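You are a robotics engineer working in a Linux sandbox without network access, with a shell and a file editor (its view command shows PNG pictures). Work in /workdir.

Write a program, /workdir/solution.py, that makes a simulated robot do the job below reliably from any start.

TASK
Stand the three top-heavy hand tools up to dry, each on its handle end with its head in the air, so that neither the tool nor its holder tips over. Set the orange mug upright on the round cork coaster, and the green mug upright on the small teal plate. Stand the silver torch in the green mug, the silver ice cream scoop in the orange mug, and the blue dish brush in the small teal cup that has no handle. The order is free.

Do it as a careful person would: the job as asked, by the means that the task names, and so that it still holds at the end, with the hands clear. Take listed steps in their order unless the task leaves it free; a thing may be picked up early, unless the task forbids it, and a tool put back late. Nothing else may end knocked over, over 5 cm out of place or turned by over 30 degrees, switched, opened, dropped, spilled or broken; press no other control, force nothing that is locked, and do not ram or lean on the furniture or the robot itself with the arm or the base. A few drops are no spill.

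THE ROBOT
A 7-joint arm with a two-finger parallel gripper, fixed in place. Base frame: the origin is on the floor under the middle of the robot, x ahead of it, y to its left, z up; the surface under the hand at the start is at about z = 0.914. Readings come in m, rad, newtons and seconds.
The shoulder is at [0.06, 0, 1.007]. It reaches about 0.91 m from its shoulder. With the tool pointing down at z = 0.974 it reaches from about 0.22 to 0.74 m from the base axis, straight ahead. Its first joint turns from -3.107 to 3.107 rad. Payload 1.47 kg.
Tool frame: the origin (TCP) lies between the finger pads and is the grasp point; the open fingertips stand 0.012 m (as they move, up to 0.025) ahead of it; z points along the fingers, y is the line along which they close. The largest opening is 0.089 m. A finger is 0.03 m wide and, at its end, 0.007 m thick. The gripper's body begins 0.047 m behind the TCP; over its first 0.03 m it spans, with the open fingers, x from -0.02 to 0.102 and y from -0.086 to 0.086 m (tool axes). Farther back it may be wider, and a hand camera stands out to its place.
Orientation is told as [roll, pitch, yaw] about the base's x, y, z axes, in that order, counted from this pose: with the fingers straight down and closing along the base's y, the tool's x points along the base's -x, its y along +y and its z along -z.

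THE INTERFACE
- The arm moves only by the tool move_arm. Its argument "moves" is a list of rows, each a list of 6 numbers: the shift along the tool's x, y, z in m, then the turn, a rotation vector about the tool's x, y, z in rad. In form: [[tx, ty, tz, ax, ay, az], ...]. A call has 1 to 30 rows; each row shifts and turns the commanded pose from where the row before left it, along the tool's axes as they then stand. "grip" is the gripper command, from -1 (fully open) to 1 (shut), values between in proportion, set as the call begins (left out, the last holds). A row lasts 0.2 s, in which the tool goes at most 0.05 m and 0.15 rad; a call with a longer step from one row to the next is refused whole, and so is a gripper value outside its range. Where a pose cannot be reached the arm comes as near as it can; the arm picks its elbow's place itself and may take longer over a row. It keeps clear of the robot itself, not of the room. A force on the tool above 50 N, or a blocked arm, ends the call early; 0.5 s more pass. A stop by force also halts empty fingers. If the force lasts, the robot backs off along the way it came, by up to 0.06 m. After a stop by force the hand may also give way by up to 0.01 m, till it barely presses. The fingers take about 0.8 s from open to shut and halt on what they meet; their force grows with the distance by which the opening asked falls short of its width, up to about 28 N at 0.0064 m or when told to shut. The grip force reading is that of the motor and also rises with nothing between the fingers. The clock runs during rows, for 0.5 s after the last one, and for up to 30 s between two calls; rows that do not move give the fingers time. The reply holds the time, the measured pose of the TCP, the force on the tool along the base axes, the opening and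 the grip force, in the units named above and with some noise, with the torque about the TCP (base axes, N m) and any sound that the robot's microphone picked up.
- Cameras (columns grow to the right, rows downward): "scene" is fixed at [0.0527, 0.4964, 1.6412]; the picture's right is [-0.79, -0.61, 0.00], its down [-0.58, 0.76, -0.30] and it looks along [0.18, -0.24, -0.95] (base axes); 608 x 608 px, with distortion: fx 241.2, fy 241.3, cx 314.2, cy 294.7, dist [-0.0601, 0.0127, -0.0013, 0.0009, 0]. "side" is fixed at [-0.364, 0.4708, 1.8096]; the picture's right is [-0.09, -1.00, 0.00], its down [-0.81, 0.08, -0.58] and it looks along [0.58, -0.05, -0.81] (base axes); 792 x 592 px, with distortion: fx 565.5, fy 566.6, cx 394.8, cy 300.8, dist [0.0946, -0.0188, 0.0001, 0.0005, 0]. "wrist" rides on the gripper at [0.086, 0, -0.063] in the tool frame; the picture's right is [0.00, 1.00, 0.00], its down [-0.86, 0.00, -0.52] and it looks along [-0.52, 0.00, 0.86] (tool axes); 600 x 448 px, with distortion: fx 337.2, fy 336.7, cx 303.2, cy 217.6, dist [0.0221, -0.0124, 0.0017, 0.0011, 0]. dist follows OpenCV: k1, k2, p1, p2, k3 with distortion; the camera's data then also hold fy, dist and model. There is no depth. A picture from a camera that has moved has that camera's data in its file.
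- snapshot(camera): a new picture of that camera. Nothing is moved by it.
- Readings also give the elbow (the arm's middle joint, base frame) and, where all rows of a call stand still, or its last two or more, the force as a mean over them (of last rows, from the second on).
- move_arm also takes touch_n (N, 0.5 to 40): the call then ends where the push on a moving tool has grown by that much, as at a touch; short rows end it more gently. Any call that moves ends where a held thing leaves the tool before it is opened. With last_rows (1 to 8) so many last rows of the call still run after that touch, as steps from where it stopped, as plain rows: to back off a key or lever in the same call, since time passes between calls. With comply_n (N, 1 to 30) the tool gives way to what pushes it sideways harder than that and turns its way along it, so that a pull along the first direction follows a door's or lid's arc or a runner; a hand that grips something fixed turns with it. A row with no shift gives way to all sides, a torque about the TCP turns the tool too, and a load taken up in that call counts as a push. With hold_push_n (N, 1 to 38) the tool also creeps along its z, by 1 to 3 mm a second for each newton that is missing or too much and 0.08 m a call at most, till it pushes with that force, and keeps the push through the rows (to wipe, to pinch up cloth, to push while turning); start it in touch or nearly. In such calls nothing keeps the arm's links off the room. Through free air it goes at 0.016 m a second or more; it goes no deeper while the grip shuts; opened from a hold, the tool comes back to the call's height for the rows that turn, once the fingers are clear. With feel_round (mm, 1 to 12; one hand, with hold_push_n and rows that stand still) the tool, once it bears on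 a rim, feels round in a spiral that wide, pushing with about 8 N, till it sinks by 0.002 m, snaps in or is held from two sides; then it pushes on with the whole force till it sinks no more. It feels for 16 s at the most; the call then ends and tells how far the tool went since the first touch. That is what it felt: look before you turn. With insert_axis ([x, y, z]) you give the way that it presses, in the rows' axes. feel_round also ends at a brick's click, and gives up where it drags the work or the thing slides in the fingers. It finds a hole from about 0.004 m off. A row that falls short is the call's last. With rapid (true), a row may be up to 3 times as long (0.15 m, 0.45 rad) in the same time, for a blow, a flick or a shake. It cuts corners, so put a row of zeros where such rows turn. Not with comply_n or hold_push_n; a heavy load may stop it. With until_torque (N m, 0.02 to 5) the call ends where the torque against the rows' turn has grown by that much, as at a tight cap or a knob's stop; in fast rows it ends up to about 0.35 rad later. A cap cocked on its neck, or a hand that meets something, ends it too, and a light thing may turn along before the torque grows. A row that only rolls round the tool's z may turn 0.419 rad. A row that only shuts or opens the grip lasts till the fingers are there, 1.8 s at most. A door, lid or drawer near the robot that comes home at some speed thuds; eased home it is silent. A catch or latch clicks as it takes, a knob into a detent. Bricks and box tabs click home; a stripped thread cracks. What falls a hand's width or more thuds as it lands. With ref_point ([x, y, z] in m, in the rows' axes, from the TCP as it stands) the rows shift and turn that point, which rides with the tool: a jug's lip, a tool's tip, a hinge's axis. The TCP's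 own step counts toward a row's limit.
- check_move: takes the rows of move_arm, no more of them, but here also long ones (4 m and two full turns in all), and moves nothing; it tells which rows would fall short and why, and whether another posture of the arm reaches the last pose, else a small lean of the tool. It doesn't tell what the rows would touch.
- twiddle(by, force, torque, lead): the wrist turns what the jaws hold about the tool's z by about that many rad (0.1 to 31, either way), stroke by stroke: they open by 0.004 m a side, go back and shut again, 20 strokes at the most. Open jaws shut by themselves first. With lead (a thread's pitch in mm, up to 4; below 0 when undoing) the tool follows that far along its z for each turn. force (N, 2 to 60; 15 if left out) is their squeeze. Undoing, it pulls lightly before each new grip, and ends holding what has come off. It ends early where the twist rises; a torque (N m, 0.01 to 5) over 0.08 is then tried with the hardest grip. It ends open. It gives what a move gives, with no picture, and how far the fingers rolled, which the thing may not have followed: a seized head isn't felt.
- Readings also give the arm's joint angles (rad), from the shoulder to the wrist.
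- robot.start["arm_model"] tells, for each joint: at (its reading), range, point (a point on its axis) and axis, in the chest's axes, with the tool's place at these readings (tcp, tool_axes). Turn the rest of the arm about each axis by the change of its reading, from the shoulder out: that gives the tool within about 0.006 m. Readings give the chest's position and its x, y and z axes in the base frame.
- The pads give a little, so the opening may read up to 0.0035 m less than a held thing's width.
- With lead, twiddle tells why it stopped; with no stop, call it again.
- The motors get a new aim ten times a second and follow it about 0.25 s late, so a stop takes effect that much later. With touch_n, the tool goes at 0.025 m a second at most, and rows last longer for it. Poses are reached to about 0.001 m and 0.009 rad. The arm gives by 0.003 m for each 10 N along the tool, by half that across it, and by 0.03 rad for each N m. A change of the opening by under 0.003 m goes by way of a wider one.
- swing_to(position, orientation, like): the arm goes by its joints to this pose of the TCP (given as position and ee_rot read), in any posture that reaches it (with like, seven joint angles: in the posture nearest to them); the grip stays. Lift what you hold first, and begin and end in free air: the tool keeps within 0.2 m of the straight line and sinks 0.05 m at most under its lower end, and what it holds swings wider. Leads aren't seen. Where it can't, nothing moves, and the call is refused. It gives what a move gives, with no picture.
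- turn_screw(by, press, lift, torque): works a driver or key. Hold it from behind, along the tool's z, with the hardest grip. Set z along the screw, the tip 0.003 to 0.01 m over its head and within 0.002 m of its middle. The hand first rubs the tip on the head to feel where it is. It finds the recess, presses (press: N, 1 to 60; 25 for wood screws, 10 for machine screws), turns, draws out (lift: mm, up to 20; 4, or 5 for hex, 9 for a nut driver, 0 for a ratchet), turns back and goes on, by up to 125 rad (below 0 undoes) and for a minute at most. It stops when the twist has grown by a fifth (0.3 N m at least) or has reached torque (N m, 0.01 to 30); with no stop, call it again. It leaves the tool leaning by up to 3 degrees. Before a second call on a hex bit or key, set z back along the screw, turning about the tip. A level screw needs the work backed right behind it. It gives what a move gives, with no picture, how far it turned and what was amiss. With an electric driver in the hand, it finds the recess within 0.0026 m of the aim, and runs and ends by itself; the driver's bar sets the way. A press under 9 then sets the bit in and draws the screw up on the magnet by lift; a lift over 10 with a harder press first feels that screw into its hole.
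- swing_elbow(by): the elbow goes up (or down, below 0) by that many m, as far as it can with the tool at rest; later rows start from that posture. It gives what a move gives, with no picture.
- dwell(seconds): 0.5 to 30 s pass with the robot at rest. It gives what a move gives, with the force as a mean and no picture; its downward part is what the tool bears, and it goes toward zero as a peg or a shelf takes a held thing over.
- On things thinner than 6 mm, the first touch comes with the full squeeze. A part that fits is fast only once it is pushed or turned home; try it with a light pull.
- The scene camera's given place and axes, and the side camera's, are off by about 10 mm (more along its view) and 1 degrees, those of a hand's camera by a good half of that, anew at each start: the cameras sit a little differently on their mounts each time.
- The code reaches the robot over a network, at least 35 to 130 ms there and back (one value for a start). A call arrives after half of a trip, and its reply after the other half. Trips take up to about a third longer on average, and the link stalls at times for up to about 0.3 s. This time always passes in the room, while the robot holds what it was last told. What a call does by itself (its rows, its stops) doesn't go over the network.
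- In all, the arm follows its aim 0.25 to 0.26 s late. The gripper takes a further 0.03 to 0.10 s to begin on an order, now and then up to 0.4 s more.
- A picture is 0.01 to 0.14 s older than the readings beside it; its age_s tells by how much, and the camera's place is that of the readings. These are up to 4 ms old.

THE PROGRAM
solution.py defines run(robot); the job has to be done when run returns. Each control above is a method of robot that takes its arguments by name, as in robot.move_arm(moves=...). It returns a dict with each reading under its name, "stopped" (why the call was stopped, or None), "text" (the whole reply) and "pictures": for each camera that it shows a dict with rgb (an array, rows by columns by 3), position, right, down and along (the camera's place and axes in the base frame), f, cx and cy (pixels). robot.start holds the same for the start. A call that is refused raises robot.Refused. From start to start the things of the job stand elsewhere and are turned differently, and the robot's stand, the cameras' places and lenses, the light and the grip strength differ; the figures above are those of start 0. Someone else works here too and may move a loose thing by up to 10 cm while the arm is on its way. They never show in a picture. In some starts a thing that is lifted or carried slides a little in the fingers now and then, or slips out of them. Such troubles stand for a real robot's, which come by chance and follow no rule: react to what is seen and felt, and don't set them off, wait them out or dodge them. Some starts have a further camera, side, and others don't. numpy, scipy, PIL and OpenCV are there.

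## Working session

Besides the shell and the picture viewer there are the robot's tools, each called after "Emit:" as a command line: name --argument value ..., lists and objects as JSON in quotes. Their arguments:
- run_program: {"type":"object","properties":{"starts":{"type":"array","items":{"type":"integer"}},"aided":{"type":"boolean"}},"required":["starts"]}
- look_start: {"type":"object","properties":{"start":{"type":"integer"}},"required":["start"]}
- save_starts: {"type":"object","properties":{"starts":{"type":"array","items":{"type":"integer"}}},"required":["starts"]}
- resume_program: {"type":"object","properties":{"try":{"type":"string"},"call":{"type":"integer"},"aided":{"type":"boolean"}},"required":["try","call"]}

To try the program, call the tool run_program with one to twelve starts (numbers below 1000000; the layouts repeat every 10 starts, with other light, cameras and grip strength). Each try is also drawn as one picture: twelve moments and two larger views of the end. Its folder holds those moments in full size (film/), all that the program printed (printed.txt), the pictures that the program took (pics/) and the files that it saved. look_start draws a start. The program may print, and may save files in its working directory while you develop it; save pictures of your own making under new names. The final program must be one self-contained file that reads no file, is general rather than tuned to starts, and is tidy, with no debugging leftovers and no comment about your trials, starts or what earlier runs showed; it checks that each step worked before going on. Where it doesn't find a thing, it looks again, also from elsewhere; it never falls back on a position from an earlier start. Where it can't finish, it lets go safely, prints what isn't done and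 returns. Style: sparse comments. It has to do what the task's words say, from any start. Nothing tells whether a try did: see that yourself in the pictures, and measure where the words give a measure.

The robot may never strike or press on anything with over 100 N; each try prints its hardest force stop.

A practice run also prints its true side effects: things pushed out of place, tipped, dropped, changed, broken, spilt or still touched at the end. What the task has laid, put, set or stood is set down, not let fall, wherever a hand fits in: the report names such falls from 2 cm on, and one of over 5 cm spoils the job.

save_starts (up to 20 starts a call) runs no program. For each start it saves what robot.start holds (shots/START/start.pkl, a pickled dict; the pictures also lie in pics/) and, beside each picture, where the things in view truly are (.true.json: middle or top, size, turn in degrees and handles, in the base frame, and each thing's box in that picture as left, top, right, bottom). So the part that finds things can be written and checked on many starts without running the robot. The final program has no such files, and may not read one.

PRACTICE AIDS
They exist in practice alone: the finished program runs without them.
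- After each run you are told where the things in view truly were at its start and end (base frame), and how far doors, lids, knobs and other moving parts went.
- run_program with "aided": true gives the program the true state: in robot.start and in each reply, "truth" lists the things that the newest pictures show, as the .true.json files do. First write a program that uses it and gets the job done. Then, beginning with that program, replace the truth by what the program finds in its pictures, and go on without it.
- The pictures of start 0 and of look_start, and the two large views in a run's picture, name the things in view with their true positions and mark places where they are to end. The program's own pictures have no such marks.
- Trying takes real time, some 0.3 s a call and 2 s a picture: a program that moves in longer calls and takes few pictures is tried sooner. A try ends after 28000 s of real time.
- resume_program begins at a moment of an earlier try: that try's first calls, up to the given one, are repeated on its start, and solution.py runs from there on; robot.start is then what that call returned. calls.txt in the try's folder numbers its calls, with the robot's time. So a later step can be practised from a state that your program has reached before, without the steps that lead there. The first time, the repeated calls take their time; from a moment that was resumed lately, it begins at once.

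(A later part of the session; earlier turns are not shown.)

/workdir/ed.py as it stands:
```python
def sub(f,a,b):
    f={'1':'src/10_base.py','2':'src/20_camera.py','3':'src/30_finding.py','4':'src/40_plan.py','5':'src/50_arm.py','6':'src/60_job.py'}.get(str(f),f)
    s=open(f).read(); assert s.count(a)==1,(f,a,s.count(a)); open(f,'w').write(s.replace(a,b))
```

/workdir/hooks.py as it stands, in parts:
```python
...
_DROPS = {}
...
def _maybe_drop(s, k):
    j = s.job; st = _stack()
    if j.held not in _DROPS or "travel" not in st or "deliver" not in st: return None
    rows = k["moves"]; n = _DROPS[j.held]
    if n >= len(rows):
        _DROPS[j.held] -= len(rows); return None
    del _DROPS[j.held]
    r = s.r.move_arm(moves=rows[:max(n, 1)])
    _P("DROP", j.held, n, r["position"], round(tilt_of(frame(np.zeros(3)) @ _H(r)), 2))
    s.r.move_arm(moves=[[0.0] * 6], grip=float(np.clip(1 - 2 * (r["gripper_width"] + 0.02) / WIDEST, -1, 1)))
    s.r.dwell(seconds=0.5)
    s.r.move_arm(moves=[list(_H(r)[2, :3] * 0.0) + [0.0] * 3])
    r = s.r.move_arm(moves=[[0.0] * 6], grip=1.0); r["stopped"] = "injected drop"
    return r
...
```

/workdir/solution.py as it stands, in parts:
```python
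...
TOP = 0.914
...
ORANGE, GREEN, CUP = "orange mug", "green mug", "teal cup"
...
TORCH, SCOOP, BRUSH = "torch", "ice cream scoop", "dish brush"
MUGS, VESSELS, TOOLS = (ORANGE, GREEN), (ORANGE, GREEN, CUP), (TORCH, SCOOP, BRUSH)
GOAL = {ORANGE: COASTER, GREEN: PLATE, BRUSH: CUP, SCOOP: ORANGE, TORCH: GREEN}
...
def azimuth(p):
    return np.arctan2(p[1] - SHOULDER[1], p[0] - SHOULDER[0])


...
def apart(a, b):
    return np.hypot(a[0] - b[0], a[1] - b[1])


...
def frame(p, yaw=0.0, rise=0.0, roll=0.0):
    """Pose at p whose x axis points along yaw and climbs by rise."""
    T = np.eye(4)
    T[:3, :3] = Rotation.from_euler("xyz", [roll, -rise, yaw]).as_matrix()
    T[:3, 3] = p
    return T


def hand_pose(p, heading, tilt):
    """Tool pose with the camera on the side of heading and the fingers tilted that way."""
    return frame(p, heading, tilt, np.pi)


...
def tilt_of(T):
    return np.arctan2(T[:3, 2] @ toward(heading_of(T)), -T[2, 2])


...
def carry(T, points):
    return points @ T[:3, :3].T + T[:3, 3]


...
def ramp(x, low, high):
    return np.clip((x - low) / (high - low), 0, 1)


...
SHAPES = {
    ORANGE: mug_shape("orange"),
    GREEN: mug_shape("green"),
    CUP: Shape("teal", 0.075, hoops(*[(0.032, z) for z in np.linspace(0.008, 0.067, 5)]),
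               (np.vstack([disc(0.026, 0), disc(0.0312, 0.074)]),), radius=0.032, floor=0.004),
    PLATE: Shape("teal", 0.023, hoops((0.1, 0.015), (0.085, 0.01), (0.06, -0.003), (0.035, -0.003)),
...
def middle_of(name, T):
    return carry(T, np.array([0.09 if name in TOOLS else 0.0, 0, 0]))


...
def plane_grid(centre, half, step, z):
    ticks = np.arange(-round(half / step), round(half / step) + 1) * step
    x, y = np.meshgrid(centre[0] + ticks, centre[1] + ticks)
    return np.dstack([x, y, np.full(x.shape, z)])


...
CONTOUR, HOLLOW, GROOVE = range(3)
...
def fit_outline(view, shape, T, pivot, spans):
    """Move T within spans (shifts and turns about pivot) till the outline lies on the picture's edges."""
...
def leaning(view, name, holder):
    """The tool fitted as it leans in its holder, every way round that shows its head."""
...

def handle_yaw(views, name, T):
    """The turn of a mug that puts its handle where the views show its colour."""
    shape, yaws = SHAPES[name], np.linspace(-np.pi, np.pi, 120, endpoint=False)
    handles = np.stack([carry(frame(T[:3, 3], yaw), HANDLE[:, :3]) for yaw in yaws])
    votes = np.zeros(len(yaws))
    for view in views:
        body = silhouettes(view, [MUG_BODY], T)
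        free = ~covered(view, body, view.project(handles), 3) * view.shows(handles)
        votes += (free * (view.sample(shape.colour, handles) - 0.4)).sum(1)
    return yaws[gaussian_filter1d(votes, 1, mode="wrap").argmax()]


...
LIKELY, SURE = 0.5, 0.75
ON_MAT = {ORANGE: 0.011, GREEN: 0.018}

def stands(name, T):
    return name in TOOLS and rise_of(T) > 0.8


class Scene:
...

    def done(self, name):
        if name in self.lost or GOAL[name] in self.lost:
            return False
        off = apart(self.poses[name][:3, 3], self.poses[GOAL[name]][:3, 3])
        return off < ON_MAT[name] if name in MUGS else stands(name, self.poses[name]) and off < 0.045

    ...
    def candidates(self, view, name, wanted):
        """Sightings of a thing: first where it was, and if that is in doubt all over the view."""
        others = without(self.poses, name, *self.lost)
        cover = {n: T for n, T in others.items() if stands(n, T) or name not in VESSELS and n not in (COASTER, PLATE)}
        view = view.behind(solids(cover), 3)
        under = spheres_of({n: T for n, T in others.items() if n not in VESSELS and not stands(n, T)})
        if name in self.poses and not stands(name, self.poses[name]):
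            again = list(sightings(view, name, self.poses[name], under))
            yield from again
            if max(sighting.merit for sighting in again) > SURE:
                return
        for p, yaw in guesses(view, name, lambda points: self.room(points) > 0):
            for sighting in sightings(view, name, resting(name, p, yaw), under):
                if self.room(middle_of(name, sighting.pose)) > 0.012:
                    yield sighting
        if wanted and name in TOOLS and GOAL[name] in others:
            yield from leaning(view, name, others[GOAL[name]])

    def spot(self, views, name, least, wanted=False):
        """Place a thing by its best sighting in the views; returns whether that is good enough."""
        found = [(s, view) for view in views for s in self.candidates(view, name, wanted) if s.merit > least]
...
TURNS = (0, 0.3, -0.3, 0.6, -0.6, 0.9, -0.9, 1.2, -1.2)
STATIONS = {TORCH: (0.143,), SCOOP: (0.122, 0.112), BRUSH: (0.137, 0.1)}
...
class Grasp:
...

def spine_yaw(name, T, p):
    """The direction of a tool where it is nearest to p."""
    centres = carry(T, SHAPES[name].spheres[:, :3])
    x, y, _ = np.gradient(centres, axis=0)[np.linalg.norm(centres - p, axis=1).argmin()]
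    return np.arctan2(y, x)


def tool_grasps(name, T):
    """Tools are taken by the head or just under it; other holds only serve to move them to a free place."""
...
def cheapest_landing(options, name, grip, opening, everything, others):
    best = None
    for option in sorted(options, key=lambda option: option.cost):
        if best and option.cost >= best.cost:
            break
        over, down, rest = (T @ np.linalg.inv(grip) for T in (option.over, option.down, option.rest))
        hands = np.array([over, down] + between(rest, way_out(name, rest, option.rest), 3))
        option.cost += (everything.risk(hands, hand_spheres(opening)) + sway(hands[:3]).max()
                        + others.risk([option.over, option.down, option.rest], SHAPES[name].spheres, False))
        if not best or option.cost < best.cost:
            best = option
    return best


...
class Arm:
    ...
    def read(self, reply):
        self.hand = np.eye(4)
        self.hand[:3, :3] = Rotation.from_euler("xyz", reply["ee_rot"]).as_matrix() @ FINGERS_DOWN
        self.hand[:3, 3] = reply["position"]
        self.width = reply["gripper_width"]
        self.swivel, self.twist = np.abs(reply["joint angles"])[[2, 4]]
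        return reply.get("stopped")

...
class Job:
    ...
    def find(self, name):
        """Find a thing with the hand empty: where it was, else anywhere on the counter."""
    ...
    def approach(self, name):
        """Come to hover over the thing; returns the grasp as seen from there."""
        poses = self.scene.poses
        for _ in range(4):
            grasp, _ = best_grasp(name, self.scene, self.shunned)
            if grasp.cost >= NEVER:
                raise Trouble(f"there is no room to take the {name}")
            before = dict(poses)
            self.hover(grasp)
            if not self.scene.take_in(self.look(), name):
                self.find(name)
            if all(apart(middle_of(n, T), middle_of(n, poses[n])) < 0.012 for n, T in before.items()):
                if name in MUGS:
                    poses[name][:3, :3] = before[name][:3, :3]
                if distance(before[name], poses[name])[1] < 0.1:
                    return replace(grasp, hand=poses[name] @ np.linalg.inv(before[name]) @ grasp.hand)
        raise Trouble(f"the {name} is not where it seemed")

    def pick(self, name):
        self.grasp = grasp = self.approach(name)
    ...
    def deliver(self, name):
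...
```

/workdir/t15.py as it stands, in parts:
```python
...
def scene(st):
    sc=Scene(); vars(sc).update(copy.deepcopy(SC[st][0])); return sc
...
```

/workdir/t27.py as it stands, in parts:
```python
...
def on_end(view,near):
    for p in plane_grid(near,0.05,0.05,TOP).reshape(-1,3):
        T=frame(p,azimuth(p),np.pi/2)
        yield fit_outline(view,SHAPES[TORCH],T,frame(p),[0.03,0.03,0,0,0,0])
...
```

View /workdir/v/a.png

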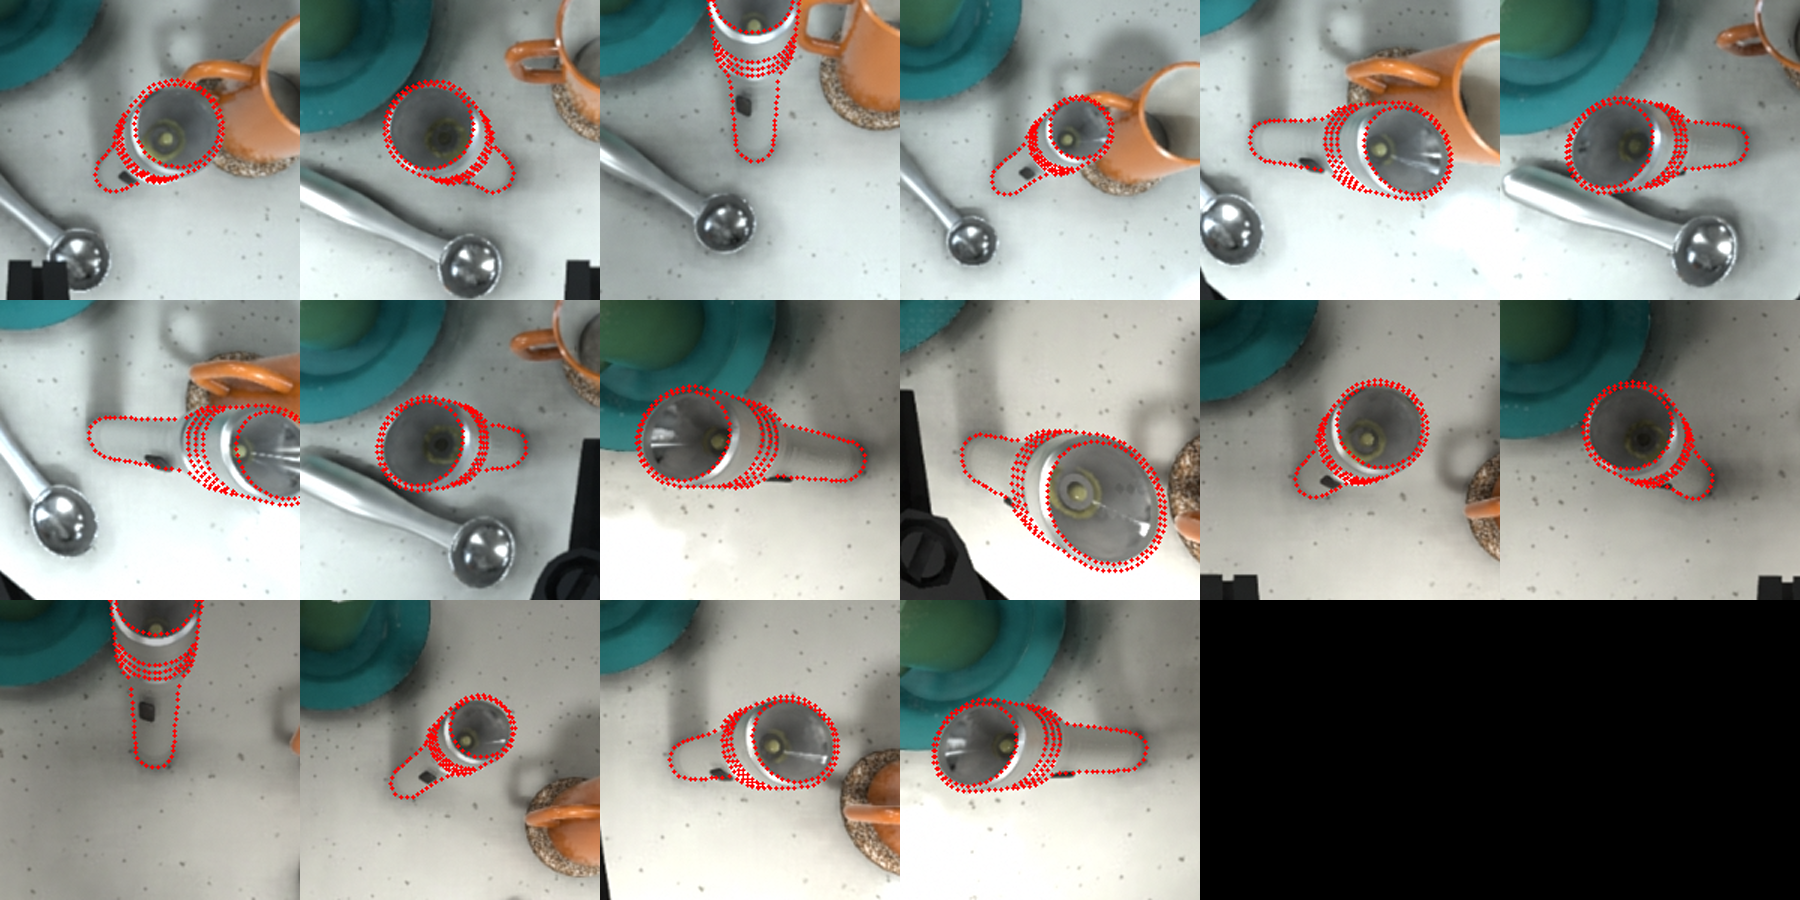

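```bash
cd /workdir; python - <<'E'
from ed import sub
sub(3,'''def handle_yaw(''','''def on_end(view, near, holder):
    """The torch fitted as it stands on its tail, as it may after a fall."""
    for p in plane_grid(near, 0.05, 0.05, TOP).reshape(-1, 3):
        fit = fit_outline(view, SHAPES[TORCH], frame(p, azimuth(p), np.pi / 2), frame(p), [0.03, 0.03, 0, 0, 0, 0])
        fit.match = 0.7 * ramp(fit.edges[CONTOUR], 0.22, 0.35) * ramp(fit.edges[HOLLOW], 0.28, 0.52)
        if apart(fit.pose[:3, 3], holder[:3, 3]) > 0.075:
            yield fit


def handle_yaw(''')
sub(3,'''            yield from leaning(view, name, others[GOAL[name]])
''','''            yield from leaning(view, name, others[GOAL[name]])
            if name == TORCH and name in self.poses:
                yield from on_end(view, middle_of(name, self.poses[name]), others[GOAL[name]])
''')
sub(3,'ON_MAT = {ORANGE: 0.011, GREEN: 0.018}','ON_MAT = {ORANGE: 0.008, GREEN: 0.014}')
sub(3,'''    def done(self, name):
''','''    def done(self, name, slack=0.005):
''')
sub(3,"return off < ON_MAT[name] if","return off < ON_MAT[name] + slack if")
sub(4,'''def spine_yaw(''','''def standing_grasps(name, T):
    p = carry(T, np.array([STATIONS[name][0], 0, 0]))
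    for turn, (tilt, cost) in itertools.product(TURNS, ((0.9, 0), (0.6, 1), (1.2, 1))):
        yield Grasp(hand_pose(p, azimuth(p) + turn, tilt), 0.044, 0.07, 0.07, cost + 2 * abs(turn))


def spine_yaw(''')
sub(4,'''    best = None
    for option in sorted(mug_grasps(T) if name in MUGS else tool_grasps(name, T), key=lambda option: option.cost):
''','''    options = mug_grasps(T) if name in MUGS else standing_grasps(name, T) if stands(name, T) else tool_grasps(name, T)
    best = None
    for option in sorted(options, key=lambda option: option.cost):
''')
sub(6,'''        self.find(name)
        if not self.scene.done(name):
            self.pick(name)
            self.deliver(name)
            self.find(name)
''','''        self.find(name)
        if not self.scene.done(name):
            self.pick(name)
            self.deliver(name)
            self.find(name)
            if self.scene.done(name) and not self.scene.done(name, 0):
                self.pick(name)
                self.deliver(name)
''')
sub(6,'''        self.find(name)
        if not self.scene.done(name):
            self.pick(name)
            self.deliver(name)
            self.find(name)
            if self.scene.done(name) and not self.scene.done(name, 0):
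                self.pick(name)
                self.deliver(name)
''','''        self.find(name)
        for _ in range(2):
            if not self.scene.done(name, slack=0):
                self.pick(name)
                self.deliver(name)
                self.find(name)
''')
s=open('hooks.py').read()
s=s.replace('''    rows = k["moves"]; n = _DROPS[j.held]
''','''    rows = k["moves"]; n = _DROPS[j.held]
    if n < 0:
        if tilt_of(j.arm.hand) < 1.2: return None
        n = 1
''')
open('hooks.py','w').write(s)
E
cat > mk.sh <<'E'
#!/bin/bash
cd /workdir
if [ "$1" = final ]; then cat src/*.py > solution.py
elif [ "$1" = drops ]; then cat src/*.py hooks.py | sed "s/^#DROPS/_DROPS.update({n: random.SystemRandom().randrange(2, 20 if n in MUGS else 48) for n in GOAL if random.SystemRandom().random() < ${2:-0.6}})/" > solution.py
elif [ "$1" = late ]; then cat src/*.py hooks.py | sed "s/^#DROPS/_DROPS.update({n: -1 for n in TOOLS})/" > solution.py
else cat src/*.py hooks.py > solution.py; fi
python -c "import ast;ast.parse(open('solution.py').read())"; wc -l solution.py
E
./mk.sh late; grep -n "^1[0-9][0-9] \|^[89][0-9] " runs/017_start74/log.txt | grep -B1 -A3 "injected" | cut -c1-100; grep -c . runs/017_start74/calls.txt; grep -n "DROP torch" -A6 runs/017_start74/log.txt | cut -c1-120; grep -n "" runs/017_start74/calls.txt | sed -n '140,160p' | cut -c1-80
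```

```text
1760 solution.py
152:107 246.4 cpu0.7 move_ transfer>deliver>seek>travel 30 {} [0.316, 0.4147, 1.0825] w 0.0188 F [-0
154:108 251.6 cpu0.0 move_ transfer>deliver>seek>travel 10 {} [0.3232, 0.4176, 1.0955] w 0.0 F [-0.1
156:109 pic 39 recover
157:110 254.2 cpu0.1 move_ find>seek>travel 9 {} [0.279, 0.4599, 1.1989] w 0.0 F [0.0, -0.3, 0.1] el
158:111 pic 40 find>seek
--
181:126 292.6 cpu0.8 move_ transfer>deliver>seek>travel 30 {} [0.1536, 0.5575, 1.1415] w 0.0435 F [1
183:127 298.2 cpu0.0 move_ transfer>deliver>seek>travel 5 {} [0.154, 0.5828, 1.1802] w 0.0 F [0.3, -
185:128 pic 47 recover
186:129 301.4 cpu0.1 move_ find>seek>travel 12 {} [0.2779, 0.4592, 1.1994] w 0.0 F [0.2, 0.0, -0.6] 
187:130 pic 48 find>seek
239
182:DROP torch 3 [0.1538, 0.583, 1.1803] 1.37
183-127 298.2 cpu0.0 move_ transfer>deliver>seek>travel 5 {} [0.154, 0.5828, 1.1802] w 0.0 F [0.3, -0.9, 0.1] el 1.3054 
184-TROUBLE the torch slipped out transfer>deliver>seek>travel>check_hold
185-128 pic 47 recover
186-129 301.4 cpu0.1 move_ find>seek>travel 12 {} [0.2779, 0.4592, 1.1994] w 0.0 F [0.2, 0.0, -0.6] el 1.3015 J [1.3, -0
187-130 pic 48 find>seek
188-   spot orange mug 0.95 [0.322 0.552 0.921] [-177.   -0.    0.]
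140:140 307.9 s snapshot
141:141 311.1 s move_arm
142:142 311.2 s snapshot
143:143 315.2 s move_arm
144:144 315.3 s snapshot
145:145 319.2 s move_arm
146:146 319.3 s snapshot
147:147 323.1 s move_arm
148:148 323.2 s snapshot
149:149 325.7 s move_arm
150:150 332.4 s move_arm
151:151 333.2 s move_arm
152:152 333.3 s snapshot
153:153 334.6 s swing_elbow
154:154 337.7 s move_arm
155:155 337.8 s snapshot
156:156 341.9 s move_arm
157:157 342.0 s snapshot
158:158 345.1 s move_arm
159:159 345.2 s snapshot
160:160 348.1 s move_arm
```

Emit:
run_program --starts '[81,84,82,87]' --aided true

```text
start 81: the program ran to its end; ended at 778 s after 390 calls; force stops 0; side effects: none; picture: runs/018_start81/film.png
truly, at the start (base frame, m): mug middle [0.317, 0.397, 0.962], turned 154.0 degrees; cork coaster middle [0.296, 0.581, 0.917], turned 144.0 degrees; mug middle [0.581, 0.467, 0.962], turned 60.0 degrees; side plate middle [0.092, 0.714, 0.926], turned -45.0 degrees; torch middle [0.12, 0.445, 0.936], turned -45.0 degrees; mug top [0.572, 0.45, 0.92], turned 60.0 degrees; dish brush middle [0.47, 0.423, 0.928], turned 138.0 degrees; brush cup top [0.675, 0.295, 0.918], turned -154.0 degrees; ice cream scoop middle [0.098, 0.532, 0.927], turned -45.0 degrees; mug top [0.334, 0.389, 0.92], turned 154.0 degrees
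truly, at the end (base frame, m): mug middle [0.276, 0.581, 0.968], turned 172.0 degrees; cork coaster middle [0.296, 0.581, 0.917], turned 144.0 degrees; mug middle [0.082, 0.731, 0.967], turned 112.0 degrees; side plate middle [0.092, 0.714, 0.926], turned -45.0 degrees; torch middle [0.092, 0.731, 1.009], turned 93.0 degrees; mug top [0.089, 0.714, 0.925], turned 112.0 degrees; dish brush middle [0.694, 0.309, 0.996], turned 24.0 degrees; brush cup top [0.675, 0.295, 0.918], turned -154.0 degrees; ice cream scoop middle [0.302, 0.599, 1.008], turned 69.0 degrees; mug top [0.295, 0.579, 0.927], turned 172.0 degrees; brush cup middle [0.675, 0.295, 0.952], turned -154.0 degrees; hand soap pump middle [0.852, 0.418, 1.092], slid to -0.0 (shut 0.0, open 0.013); hand soap bottle middle [0.853, 0.422, 0.992], turned -20.0 degrees
truly, parts that move: hand soap pump slides from 0 (shut) to 13 (open) mm: -0 at the start, -0 to -0 on the way, -0 at the end; frother whisk turns from 0 (shut) to 360 (open) degrees: -0 at the start, -0 to -0 on the way, -0 at the end; milk frother on button slides from 0 (shut) to 2 (open) mm: -0 at the start, -0 to -0 on the way, -0 at the end; faucet spout turns from -35 (shut) to 75 (open) degrees: 0 at the start, 0 to 0 on the way, 0 at the end; coffee maker brew button slides from 0 (shut) to 2 (open) mm: -0 at the start, -0 to -0 on the way, -0 at the end; cup size dial turns from 0 (shut) to 120 (open) degrees: 0 at the start, 0 to 0 on the way, 0 at the end; pod drawer slides from 0 (shut) to 220 (open) mm: 0 at the start, 0 to 0 on the way, 0 at the end
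Trouble: the orange mug does not go down to its place
Trouble: the dish brush slipped out
Trouble: the torch slipped out
Trouble: the dish brush slipped out
Trouble: the dish brush slipped out
Trouble: the dish brush slipped out
Trouble: the dish brush needs another hold
solution.py:87: RuntimeWarning: invalid value encountered in arcsin
  return np.arcsin(T[2, 0])
Trouble: the fingers met something on their way to the torch
Trouble: the torch does not go down to its place
Trouble: the ice cream scoop slipped out
Trouble: the ice cream scoop needs another hold

start 84: the program ran to its end; ended at 477 s after 227 calls; force stops 0; side effects: none; picture: runs/018_start84/film.png
truly, at the start (base frame, m): mug middle [0.395, 0.41, 0.962], turned 179.0 degrees; cork coaster middle [0.316, 0.551, 0.917], turned 112.0 degrees; mug middle [0.493, 0.586, 0.962], turned -178.0 degrees; side plate middle [0.061, 0.737, 0.926], turned -32.0 degrees; torch middle [0.086, 0.397, 0.936], turned 163.0 degrees; dish brush middle [0.223, 0.242, 0.928], turned 120.0 degrees; brush cup top [0.564, 0.392, 0.918], turned -48.0 degrees; ice cream scoop middle [0.139, 0.49, 0.927], turned -45.0 degrees; mug top [0.414, 0.409, 0.92], turned 179.0 degrees; brush cup middle [0.564, 0.392, 0.952], turned -48.0 degrees
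truly, at the end (base frame, m): mug middle [0.3, 0.54, 0.968], turned -163.0 degrees; cork coaster middle [0.316, 0.551, 0.917], turned 111.0 degrees; mug middle [0.048, 0.731, 0.967], turned -143.0 degrees; side plate middle [0.061, 0.737, 0.926], turned -32.0 degrees; torch middle [0.063, 0.754, 1.007], turned 85.0 degrees; mug top [0.063, 0.742, 0.925], turned -143.0 degrees; dish brush middle [0.578, 0.412, 0.996], turned 53.0 degrees; brush cup top [0.564, 0.392, 0.918], turned -48.0 degrees; ice cream scoop middle [0.316, 0.57, 1.007], turned 97.0 degrees; mug top [0.318, 0.545, 0.927], turned -163.0 degrees; brush cup middle [0.564, 0.392, 0.952], turned -48.0 degrees
truly, parts that move: pod drawer slides from 0 (shut) to 220 (open) mm: 0 at the start, 0 to 0 on the way, 0 at the end; frother whisk turns from 0 (shut) to 360 (open) degrees: -0 at the start, -0 to -0 on the way, -0 at the end; clean or dirty sign turns from 0 (shut) to 180 (open) degrees: 0 at the start, 0 to 0 on the way, 0 at the end; hand soap pump slides from 0 (shut) to 13 (open) mm: -0 at the start, -0 to -0 on the way, -0 at the end
Trouble: the dish brush slipped out
Trouble: the torch slipped out
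Trouble: the dish brush slipped out
Trouble: the fingers met something on their way to the dish brush
Trouble: the ice cream scoop slipped out

start 82: the program ran to its end; ended at 443 s after 193 calls; force stops 0; side effects: none; picture: runs/018_start82/film.png
truly, at the start (base frame, m): mug middle [0.545, 0.073, 0.962], turned -52.0 degrees; cork coaster middle [0.525, 0.224, 0.917], turned -95.0 degrees; mug middle [0.716, 0.093, 0.962], turned 0.0 degrees; side plate middle [0.458, 0.566, 0.926], turned 149.0 degrees; torch middle [0.363, 0.2, 0.936], turned -90.0 degrees; dish brush middle [0.387, -0.133, 0.928], turned 77.0 degrees; brush cup top [0.658, -0.264, 0.918], turned 63.0 degrees; ice cream scoop middle [0.451, 0.331, 0.927], turned -175.0 degrees; mug top [0.533, 0.088, 0.92], turned -52.0 degrees; brush cup middle [0.658, -0.264, 0.952], turned 63.0 degrees; left tip-out tray middle [0.328, -0.407, 0.772], turned to -0.0 degrees (shut 0.0, open 40.0)
truly, at the end (base frame, m): mug middle [0.538, 0.212, 0.968], turned -38.0 degrees; cork coaster middle [0.525, 0.224, 0.917], turned -95.0 degrees; mug middle [0.473, 0.577, 0.967], turned 45.0 degrees; side plate middle [0.458, 0.566, 0.926], turned 149.0 degrees; torch middle [0.469, 0.574, 1.007], turned 52.0 degrees; mug top [0.46, 0.564, 0.925], turned 45.0 degrees; dish brush middle [0.676, -0.28, 0.996], turned -24.0 degrees; brush cup top [0.658, -0.264, 0.918], turned 63.0 degrees; ice cream scoop middle [0.545, 0.235, 1.008], turned 25.0 degrees; mug top [0.524, 0.223, 0.927], turned -38.0 degrees; brush cup middle [0.658, -0.264, 0.952], turned 63.0 degrees; hand soap pump middle [0.861, -0.337, 1.092], slid to -0.0 (shut 0.0, open 0.013); hand soap bottle middle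 [0.865, -0.335, 0.992], turned -65.0 degrees
truly, parts that move: left tip-out tray turns from 0 (shut) to 40 (open) degrees: -0 at the start, -0 to -0 on the way, -0 at the end; milk frother on button slides from 0 (shut) to 2 (open) mm: -0 at the start, -0 to -0 on the way, -0 at the end; hand soap pump slides from 0 (shut) to 13 (open) mm: -0 at the start, -0 to -0 on the way, -0 at the end; frother whisk turns from 0 (shut) to 360 (open) degrees: -0 at the start, -0 to -0 on the way, -0 at the end; clean or dirty sign turns from 0 (shut) to 180 (open) degrees: 0 at the start, 0 to 0 on the way, 0 at the end; coffee maker brew button slides from 0 (shut) to 2 (open) mm: -0 at the start, -0 to -0 on the way, -0 at the end; pod drawer slides from 0 (shut) to 220 (open) mm: 0 at the start, 0 to 0 on the way, 0 at the end; cup size dial turns from 0 (shut) to 120 (open) degrees: 0 at the start, 0 to 0 on the way, 0 at the end
Trouble: the dish brush slipped out
Trouble: the torch slipped out

start 87: the program ran to its end; ended at 537 s after 258 calls; force stops 0; side effects: ice cream scoop on the floor; picture: runs/018_start87/film.png
truly, at the start (base frame, m): mug middle [0.34, 0.43, 0.962], turned -31.0 degrees; cork coaster middle [0.254, 0.552, 0.917], turned 19.0 degrees; mug middle [0.612, 0.42, 0.962], turned 173.0 degrees; side plate middle [0.068, 0.677, 0.926], turned 25.0 degrees; torch middle [0.111, 0.397, 0.936], turned 43.0 degrees; mug top [0.631, 0.417, 0.92], turned 173.0 degrees; dish brush middle [0.35, 0.213, 0.928], turned 58.0 degrees; brush cup top [0.522, 0.244, 0.918], turned -41.0 degrees; ice cream scoop middle [-0.007, 0.488, 0.927], turned -46.0 degrees; mug top [0.324, 0.44, 0.92], turned -31.0 degrees; brush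 cup middle [0.522, 0.244, 0.952], turned -41.0 degrees
truly, at the end (base frame, m): mug middle [0.272, 0.546, 0.968], turned -16.0 degrees; cork coaster middle [0.254, 0.552, 0.917], turned 19.0 degrees; mug middle [0.054, 0.665, 0.967], turned -141.0 degrees; side plate middle [0.068, 0.677, 0.926], turned 26.0 degrees; torch middle [0.068, 0.692, 1.009], turned 88.0 degrees; mug top [0.068, 0.676, 0.925], turned -141.0 degrees; dish brush middle [0.542, 0.255, 0.996], turned 29.0 degrees; brush cup top [0.523, 0.244, 0.918], turned -41.0 degrees; ice cream scoop middle [-0.363, 0.608, 0.013], turned 133.0 degrees; mug top [0.254, 0.552, 0.927], turned -16.0 degrees; brush cup middle [0.523, 0.244, 0.952], turned -41.0 degrees
truly, parts that move: hand soap pump slides from 0 (shut) to 13 (open) mm: -0 at the start, -0 to -0 on the way, -0 at the end; clean or dirty sign turns from 0 (shut) to 180 (open) degrees: 0 at the start, 0 to 0 on the way, 0 at the end; milk frother on button slides from 0 (shut) to 2 (open) mm: -0 at the start, -0 to -0 on the way, -0 at the end; faucet spout turns from -35 (shut) to 75 (open) degrees: 0 at the start, 0 to 0 on the way, 0 at the end
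Trouble: the fingers missed the green mug
Trouble: the torch slipped out
Trouble: the dish brush slipped out
Trouble: the torch needs another hold
Trouble: the ice cream scoop is not to be seen
Trouble: the ice cream scoop is not to be seen
Trouble: the ice cream scoop is not to be seen
Trouble: the ice cream scoop is not to be seen
Not done: the ice cream scoop is not at its place, the orange mug.
```

```bash
cd /workdir; ls; wc -l src/*; python ana.py 018 | grep -v "row 1$" | uniq | tail -120
```

```text
C0.pkl
C1.pkl
E.pkl
H.pkl
IH.pkl
R0.pkl
R1.pkl
SC0.pkl
SC1.pkl
a.txt
ana.py
cam0.py
col.py
dev.py
dump.py
ed.py
hooks.py
kin.py
mk.sh
mont.py
pics
runs
shots
shp.py
shp2.py
solution.py
src
src_v1
src_v2
start0
t1.py
t10.py
t11.py
t12.py
t13.py
t14.py
t15.py
t16.py
t17.py
t18.py
t19.py
t2.py
t20.py
t21.py
t22.py
t23.py
t24.py
t25.py
t26.py
t27.py
t3.py
t4.py
t5.py
t6.py
t7.py
t8.py
t9.py
tri.py
v
  230 src/10_base.py
  227 src/20_camera.py
  480 src/30_finding.py
  358 src/40_plan.py
   54 src/50_arm.py
  308 src/60_job.py
 1657 total
== runs/018_start81
  9 pick held green  err(hand) [-7. -2.  8.] tilt 1 0 w 0.0107
  10 deliver>seek held green  err(hand) [-7. -2.  8.] tilt 1 0 w 0.0107
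  15 pick held orange err(hand) [-15.  -2.  18.] tilt 2 0 w 0.006
  16 deliver>seek held orange err(hand) [-15.  -1.  19.] tilt 2 0 w 0.006
  17 deliver>seek held orange err(hand) [-14.  -1.  19.] tilt 2 0 w 0.0058
  18 deliver>seek held orange err(hand) [-22.   1.  27.] tilt 5 0 w 0.0041
  51 transfer>pick MOVED dish b [-0.002  0.001  0.   ] yaw 0.0 tilt 87 since 50
  52 pick held dish b err(hand) [ 2. -1. -0.] tilt 87 82 w 0.0279
  84 pick held torch err(hand) [-33.  -1.   9.] tilt 87 90 w 0.0431
  85 deliver>seek held torch err(hand) [-34.  -1.   9.] tilt 72 88 w 0.0431
  86 deliver held torch err(hand) [-33.  -2.  -5.] tilt 67 89 w 0.0431
  87 deliver>seek held torch err(hand) [-12.   1. -11.] tilt 60 88 w 0.0431
  88 deliver held torch err(hand) [-10.   3. -10.] tilt 62 88 w 0.0431
  89 deliver>seek held torch err(hand) [-10.   2. -10.] tilt 62 88 w 0.0431
  90 deliver held torch err(hand) [-10.   2.  -9.] tilt 63 87 w 0.0431
  97 pick held torch err(hand) [4. 3. 0.] tilt 36 78 w 0.0441
  98 deliver>seek held torch err(hand) [4. 2. 1.] tilt 77 87 w 0.0434
  99 deliver held torch err(hand) [4. 2. 0.] tilt 77 87 w 0.0434
   TROUBLE the orange mug does not go down to its place transfer>deliver
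   TROUBLE the dish brush slipped out transfer>deliver>seek>travel>check_hold
   DROP torch 1 [0.1753, 0.5573, 1.1803] 1.39
   TROUBLE the torch slipped out transfer>deliver>travel>check_hold
   NOT SEEN torch 0.27
   TROUBLE the dish brush slipped out transfer>deliver>seek>travel>check_hold
   DROP dish brush 1 [0.507, 0.3213, 1.1464] 1.33
   TROUBLE the dish brush slipped out transfer>deliver>travel>check_hold
   TROUBLE the dish brush needs another hold transfer>deliver>landing
   TROUBLE the fingers met something on their way to the torch transfer>pick
   TROUBLE the torch does not go down to its place transfer>deliver
   DROP ice cream scoop 1 [0.3414, 0.4615, 1.1629] 1.34
   TROUBLE the ice cream scoop slipped out transfer>deliver>travel>check_hold
   NOT SEEN ice cream scoop 0.08
   TROUBLE the ice cream scoop needs another hold transfer>deliver>landing
   NOT SEEN ice cream scoop 0.48
   NOT SEEN ice cream scoop 0.45
   touch ['11', '33', '0', ' -0', ' -4', '13', '-0', 'c -1', 'c -3'] min elbow 1.2238 pics 133 clock 777.9 ['END cpu 155'] min in_hand 0.32
   end orang 3/0, green 3/0, dish  24/83, ice c 22/122, torch 18/73
== runs/018_start82
  57 deliver>seek held torch err(hand) [-2. -1. -1.] tilt 72 80 w 0.0437
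  58 deliver held torch err(hand) [-3. -1. -2.] tilt 72 80 w 0.0437
   DROP dish brush 1 [0.562, -0.1313, 1.1453] 1.31
   TROUBLE the dish brush slipped out transfer>deliver>travel>check_hold
   NOT SEEN dish brush 0.34
   DROP torch 1 [0.4425, 0.3864, 1.1804] 1.39
   TROUBLE the torch slipped out transfer>deliver>travel>check_hold
   touch ['0', '0', 'c -0', ' -4', '2'] min elbow 1.1996 pics 67 clock 443.1 ['END cpu 86'] min in_hand 0.56
   end orang 2/0, green 3/0, dish  24/88, ice c 25/54, torch 14/60
== runs/018_start84
  8 transfer>pick>approach MOVED green  [ 0.033 -0.056  0.   ] yaw 3.0 tilt 0 since 7
  12 deliver>seek held green  err(hand) [-0.  1.  5.] tilt 5 0 w 0.0124
  70 deliver>seek held torch err(hand) [-2. -1. -1.] tilt 72 88 w 0.0435
  71 deliver held torch err(hand) [-2. -1. -2.] tilt 72 88 w 0.0435
   NOT SEEN green mug 0.46
   DROP dish brush 1 [0.4016, 0.3678, 1.1452] 1.31
   TROUBLE the dish brush slipped out transfer>deliver>travel>check_hold
   DROP torch 1 [-0.0269, 0.5856, 1.1815] 1.39
   TROUBLE the torch slipped out transfer>deliver>seek>travel>check_hold
   TROUBLE the dish brush slipped out transfer>deliver>seek>travel>check_hold
   TROUBLE the fingers met something on their way to the dish brush transfer>pick
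   TROUBLE the ice cream scoop slipped out transfer>deliver>seek>travel>check_hold
   touch ['5', '1', ' -5', 'c -2', '2'] min elbow 1.228 pics 80 clock 477.1 ['END cpu 99'] min in_hand 0.57
   end orang 6/0, green 6/0, dish  24/108, ice c 25/53, torch 12/60
== runs/018_start87
  9 recover MOVED green  [-0.052  0.063  0.   ] yaw 2.0 tilt 0 since 8
  21 recover MOVED ice cr [-0.356  0.12  -0.914] yaw 179.0 tilt 13 since 20
  40 pick held torch err(hand) [  7.   1. -13.] tilt 30 0 w 0.029
   TROUBLE the fingers missed the green mug transfer>pick
   DROP torch 1 [-0.0217, 0.5286, 1.1821] 1.38
   TROUBLE the torch slipped out transfer>deliver>travel>check_hold
   DROP dish brush 1 [0.3851, 0.2767, 1.1451] 1.31
   TROUBLE the dish brush slipped out transfer>deliver>travel>check_hold
   TROUBLE the torch needs another hold transfer>deliver>landing
   NOT SEEN ice cream scoop 0.00
   NOT SEEN ice cream scoop 0.01
   NOT SEEN ice cream scoop 0.00
   NOT SEEN ice cream scoop 0.38
   TROUBLE the ice cream scoop is not to be seen transfer>find
   NOT SEEN ice cream scoop 0.05
   TROUBLE the ice cream scoop is not to be seen find
   NOT SEEN ice cream scoop 0.12
   TROUBLE the ice cream scoop is not to be seen find
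   NOT SEEN ice cream scoop 0.44
   TROUBLE the ice cream scoop is not to be seen find
   touch ['0', '0', '-0', ' -0', '2'] min elbow 1.2152 pics 101 clock 537.2 ['END cpu 124'] min in_hand 0.56
   end orang 1/0, green 1/0, dish  22/57, ice c 620/13 BAD, torch 15/69
```

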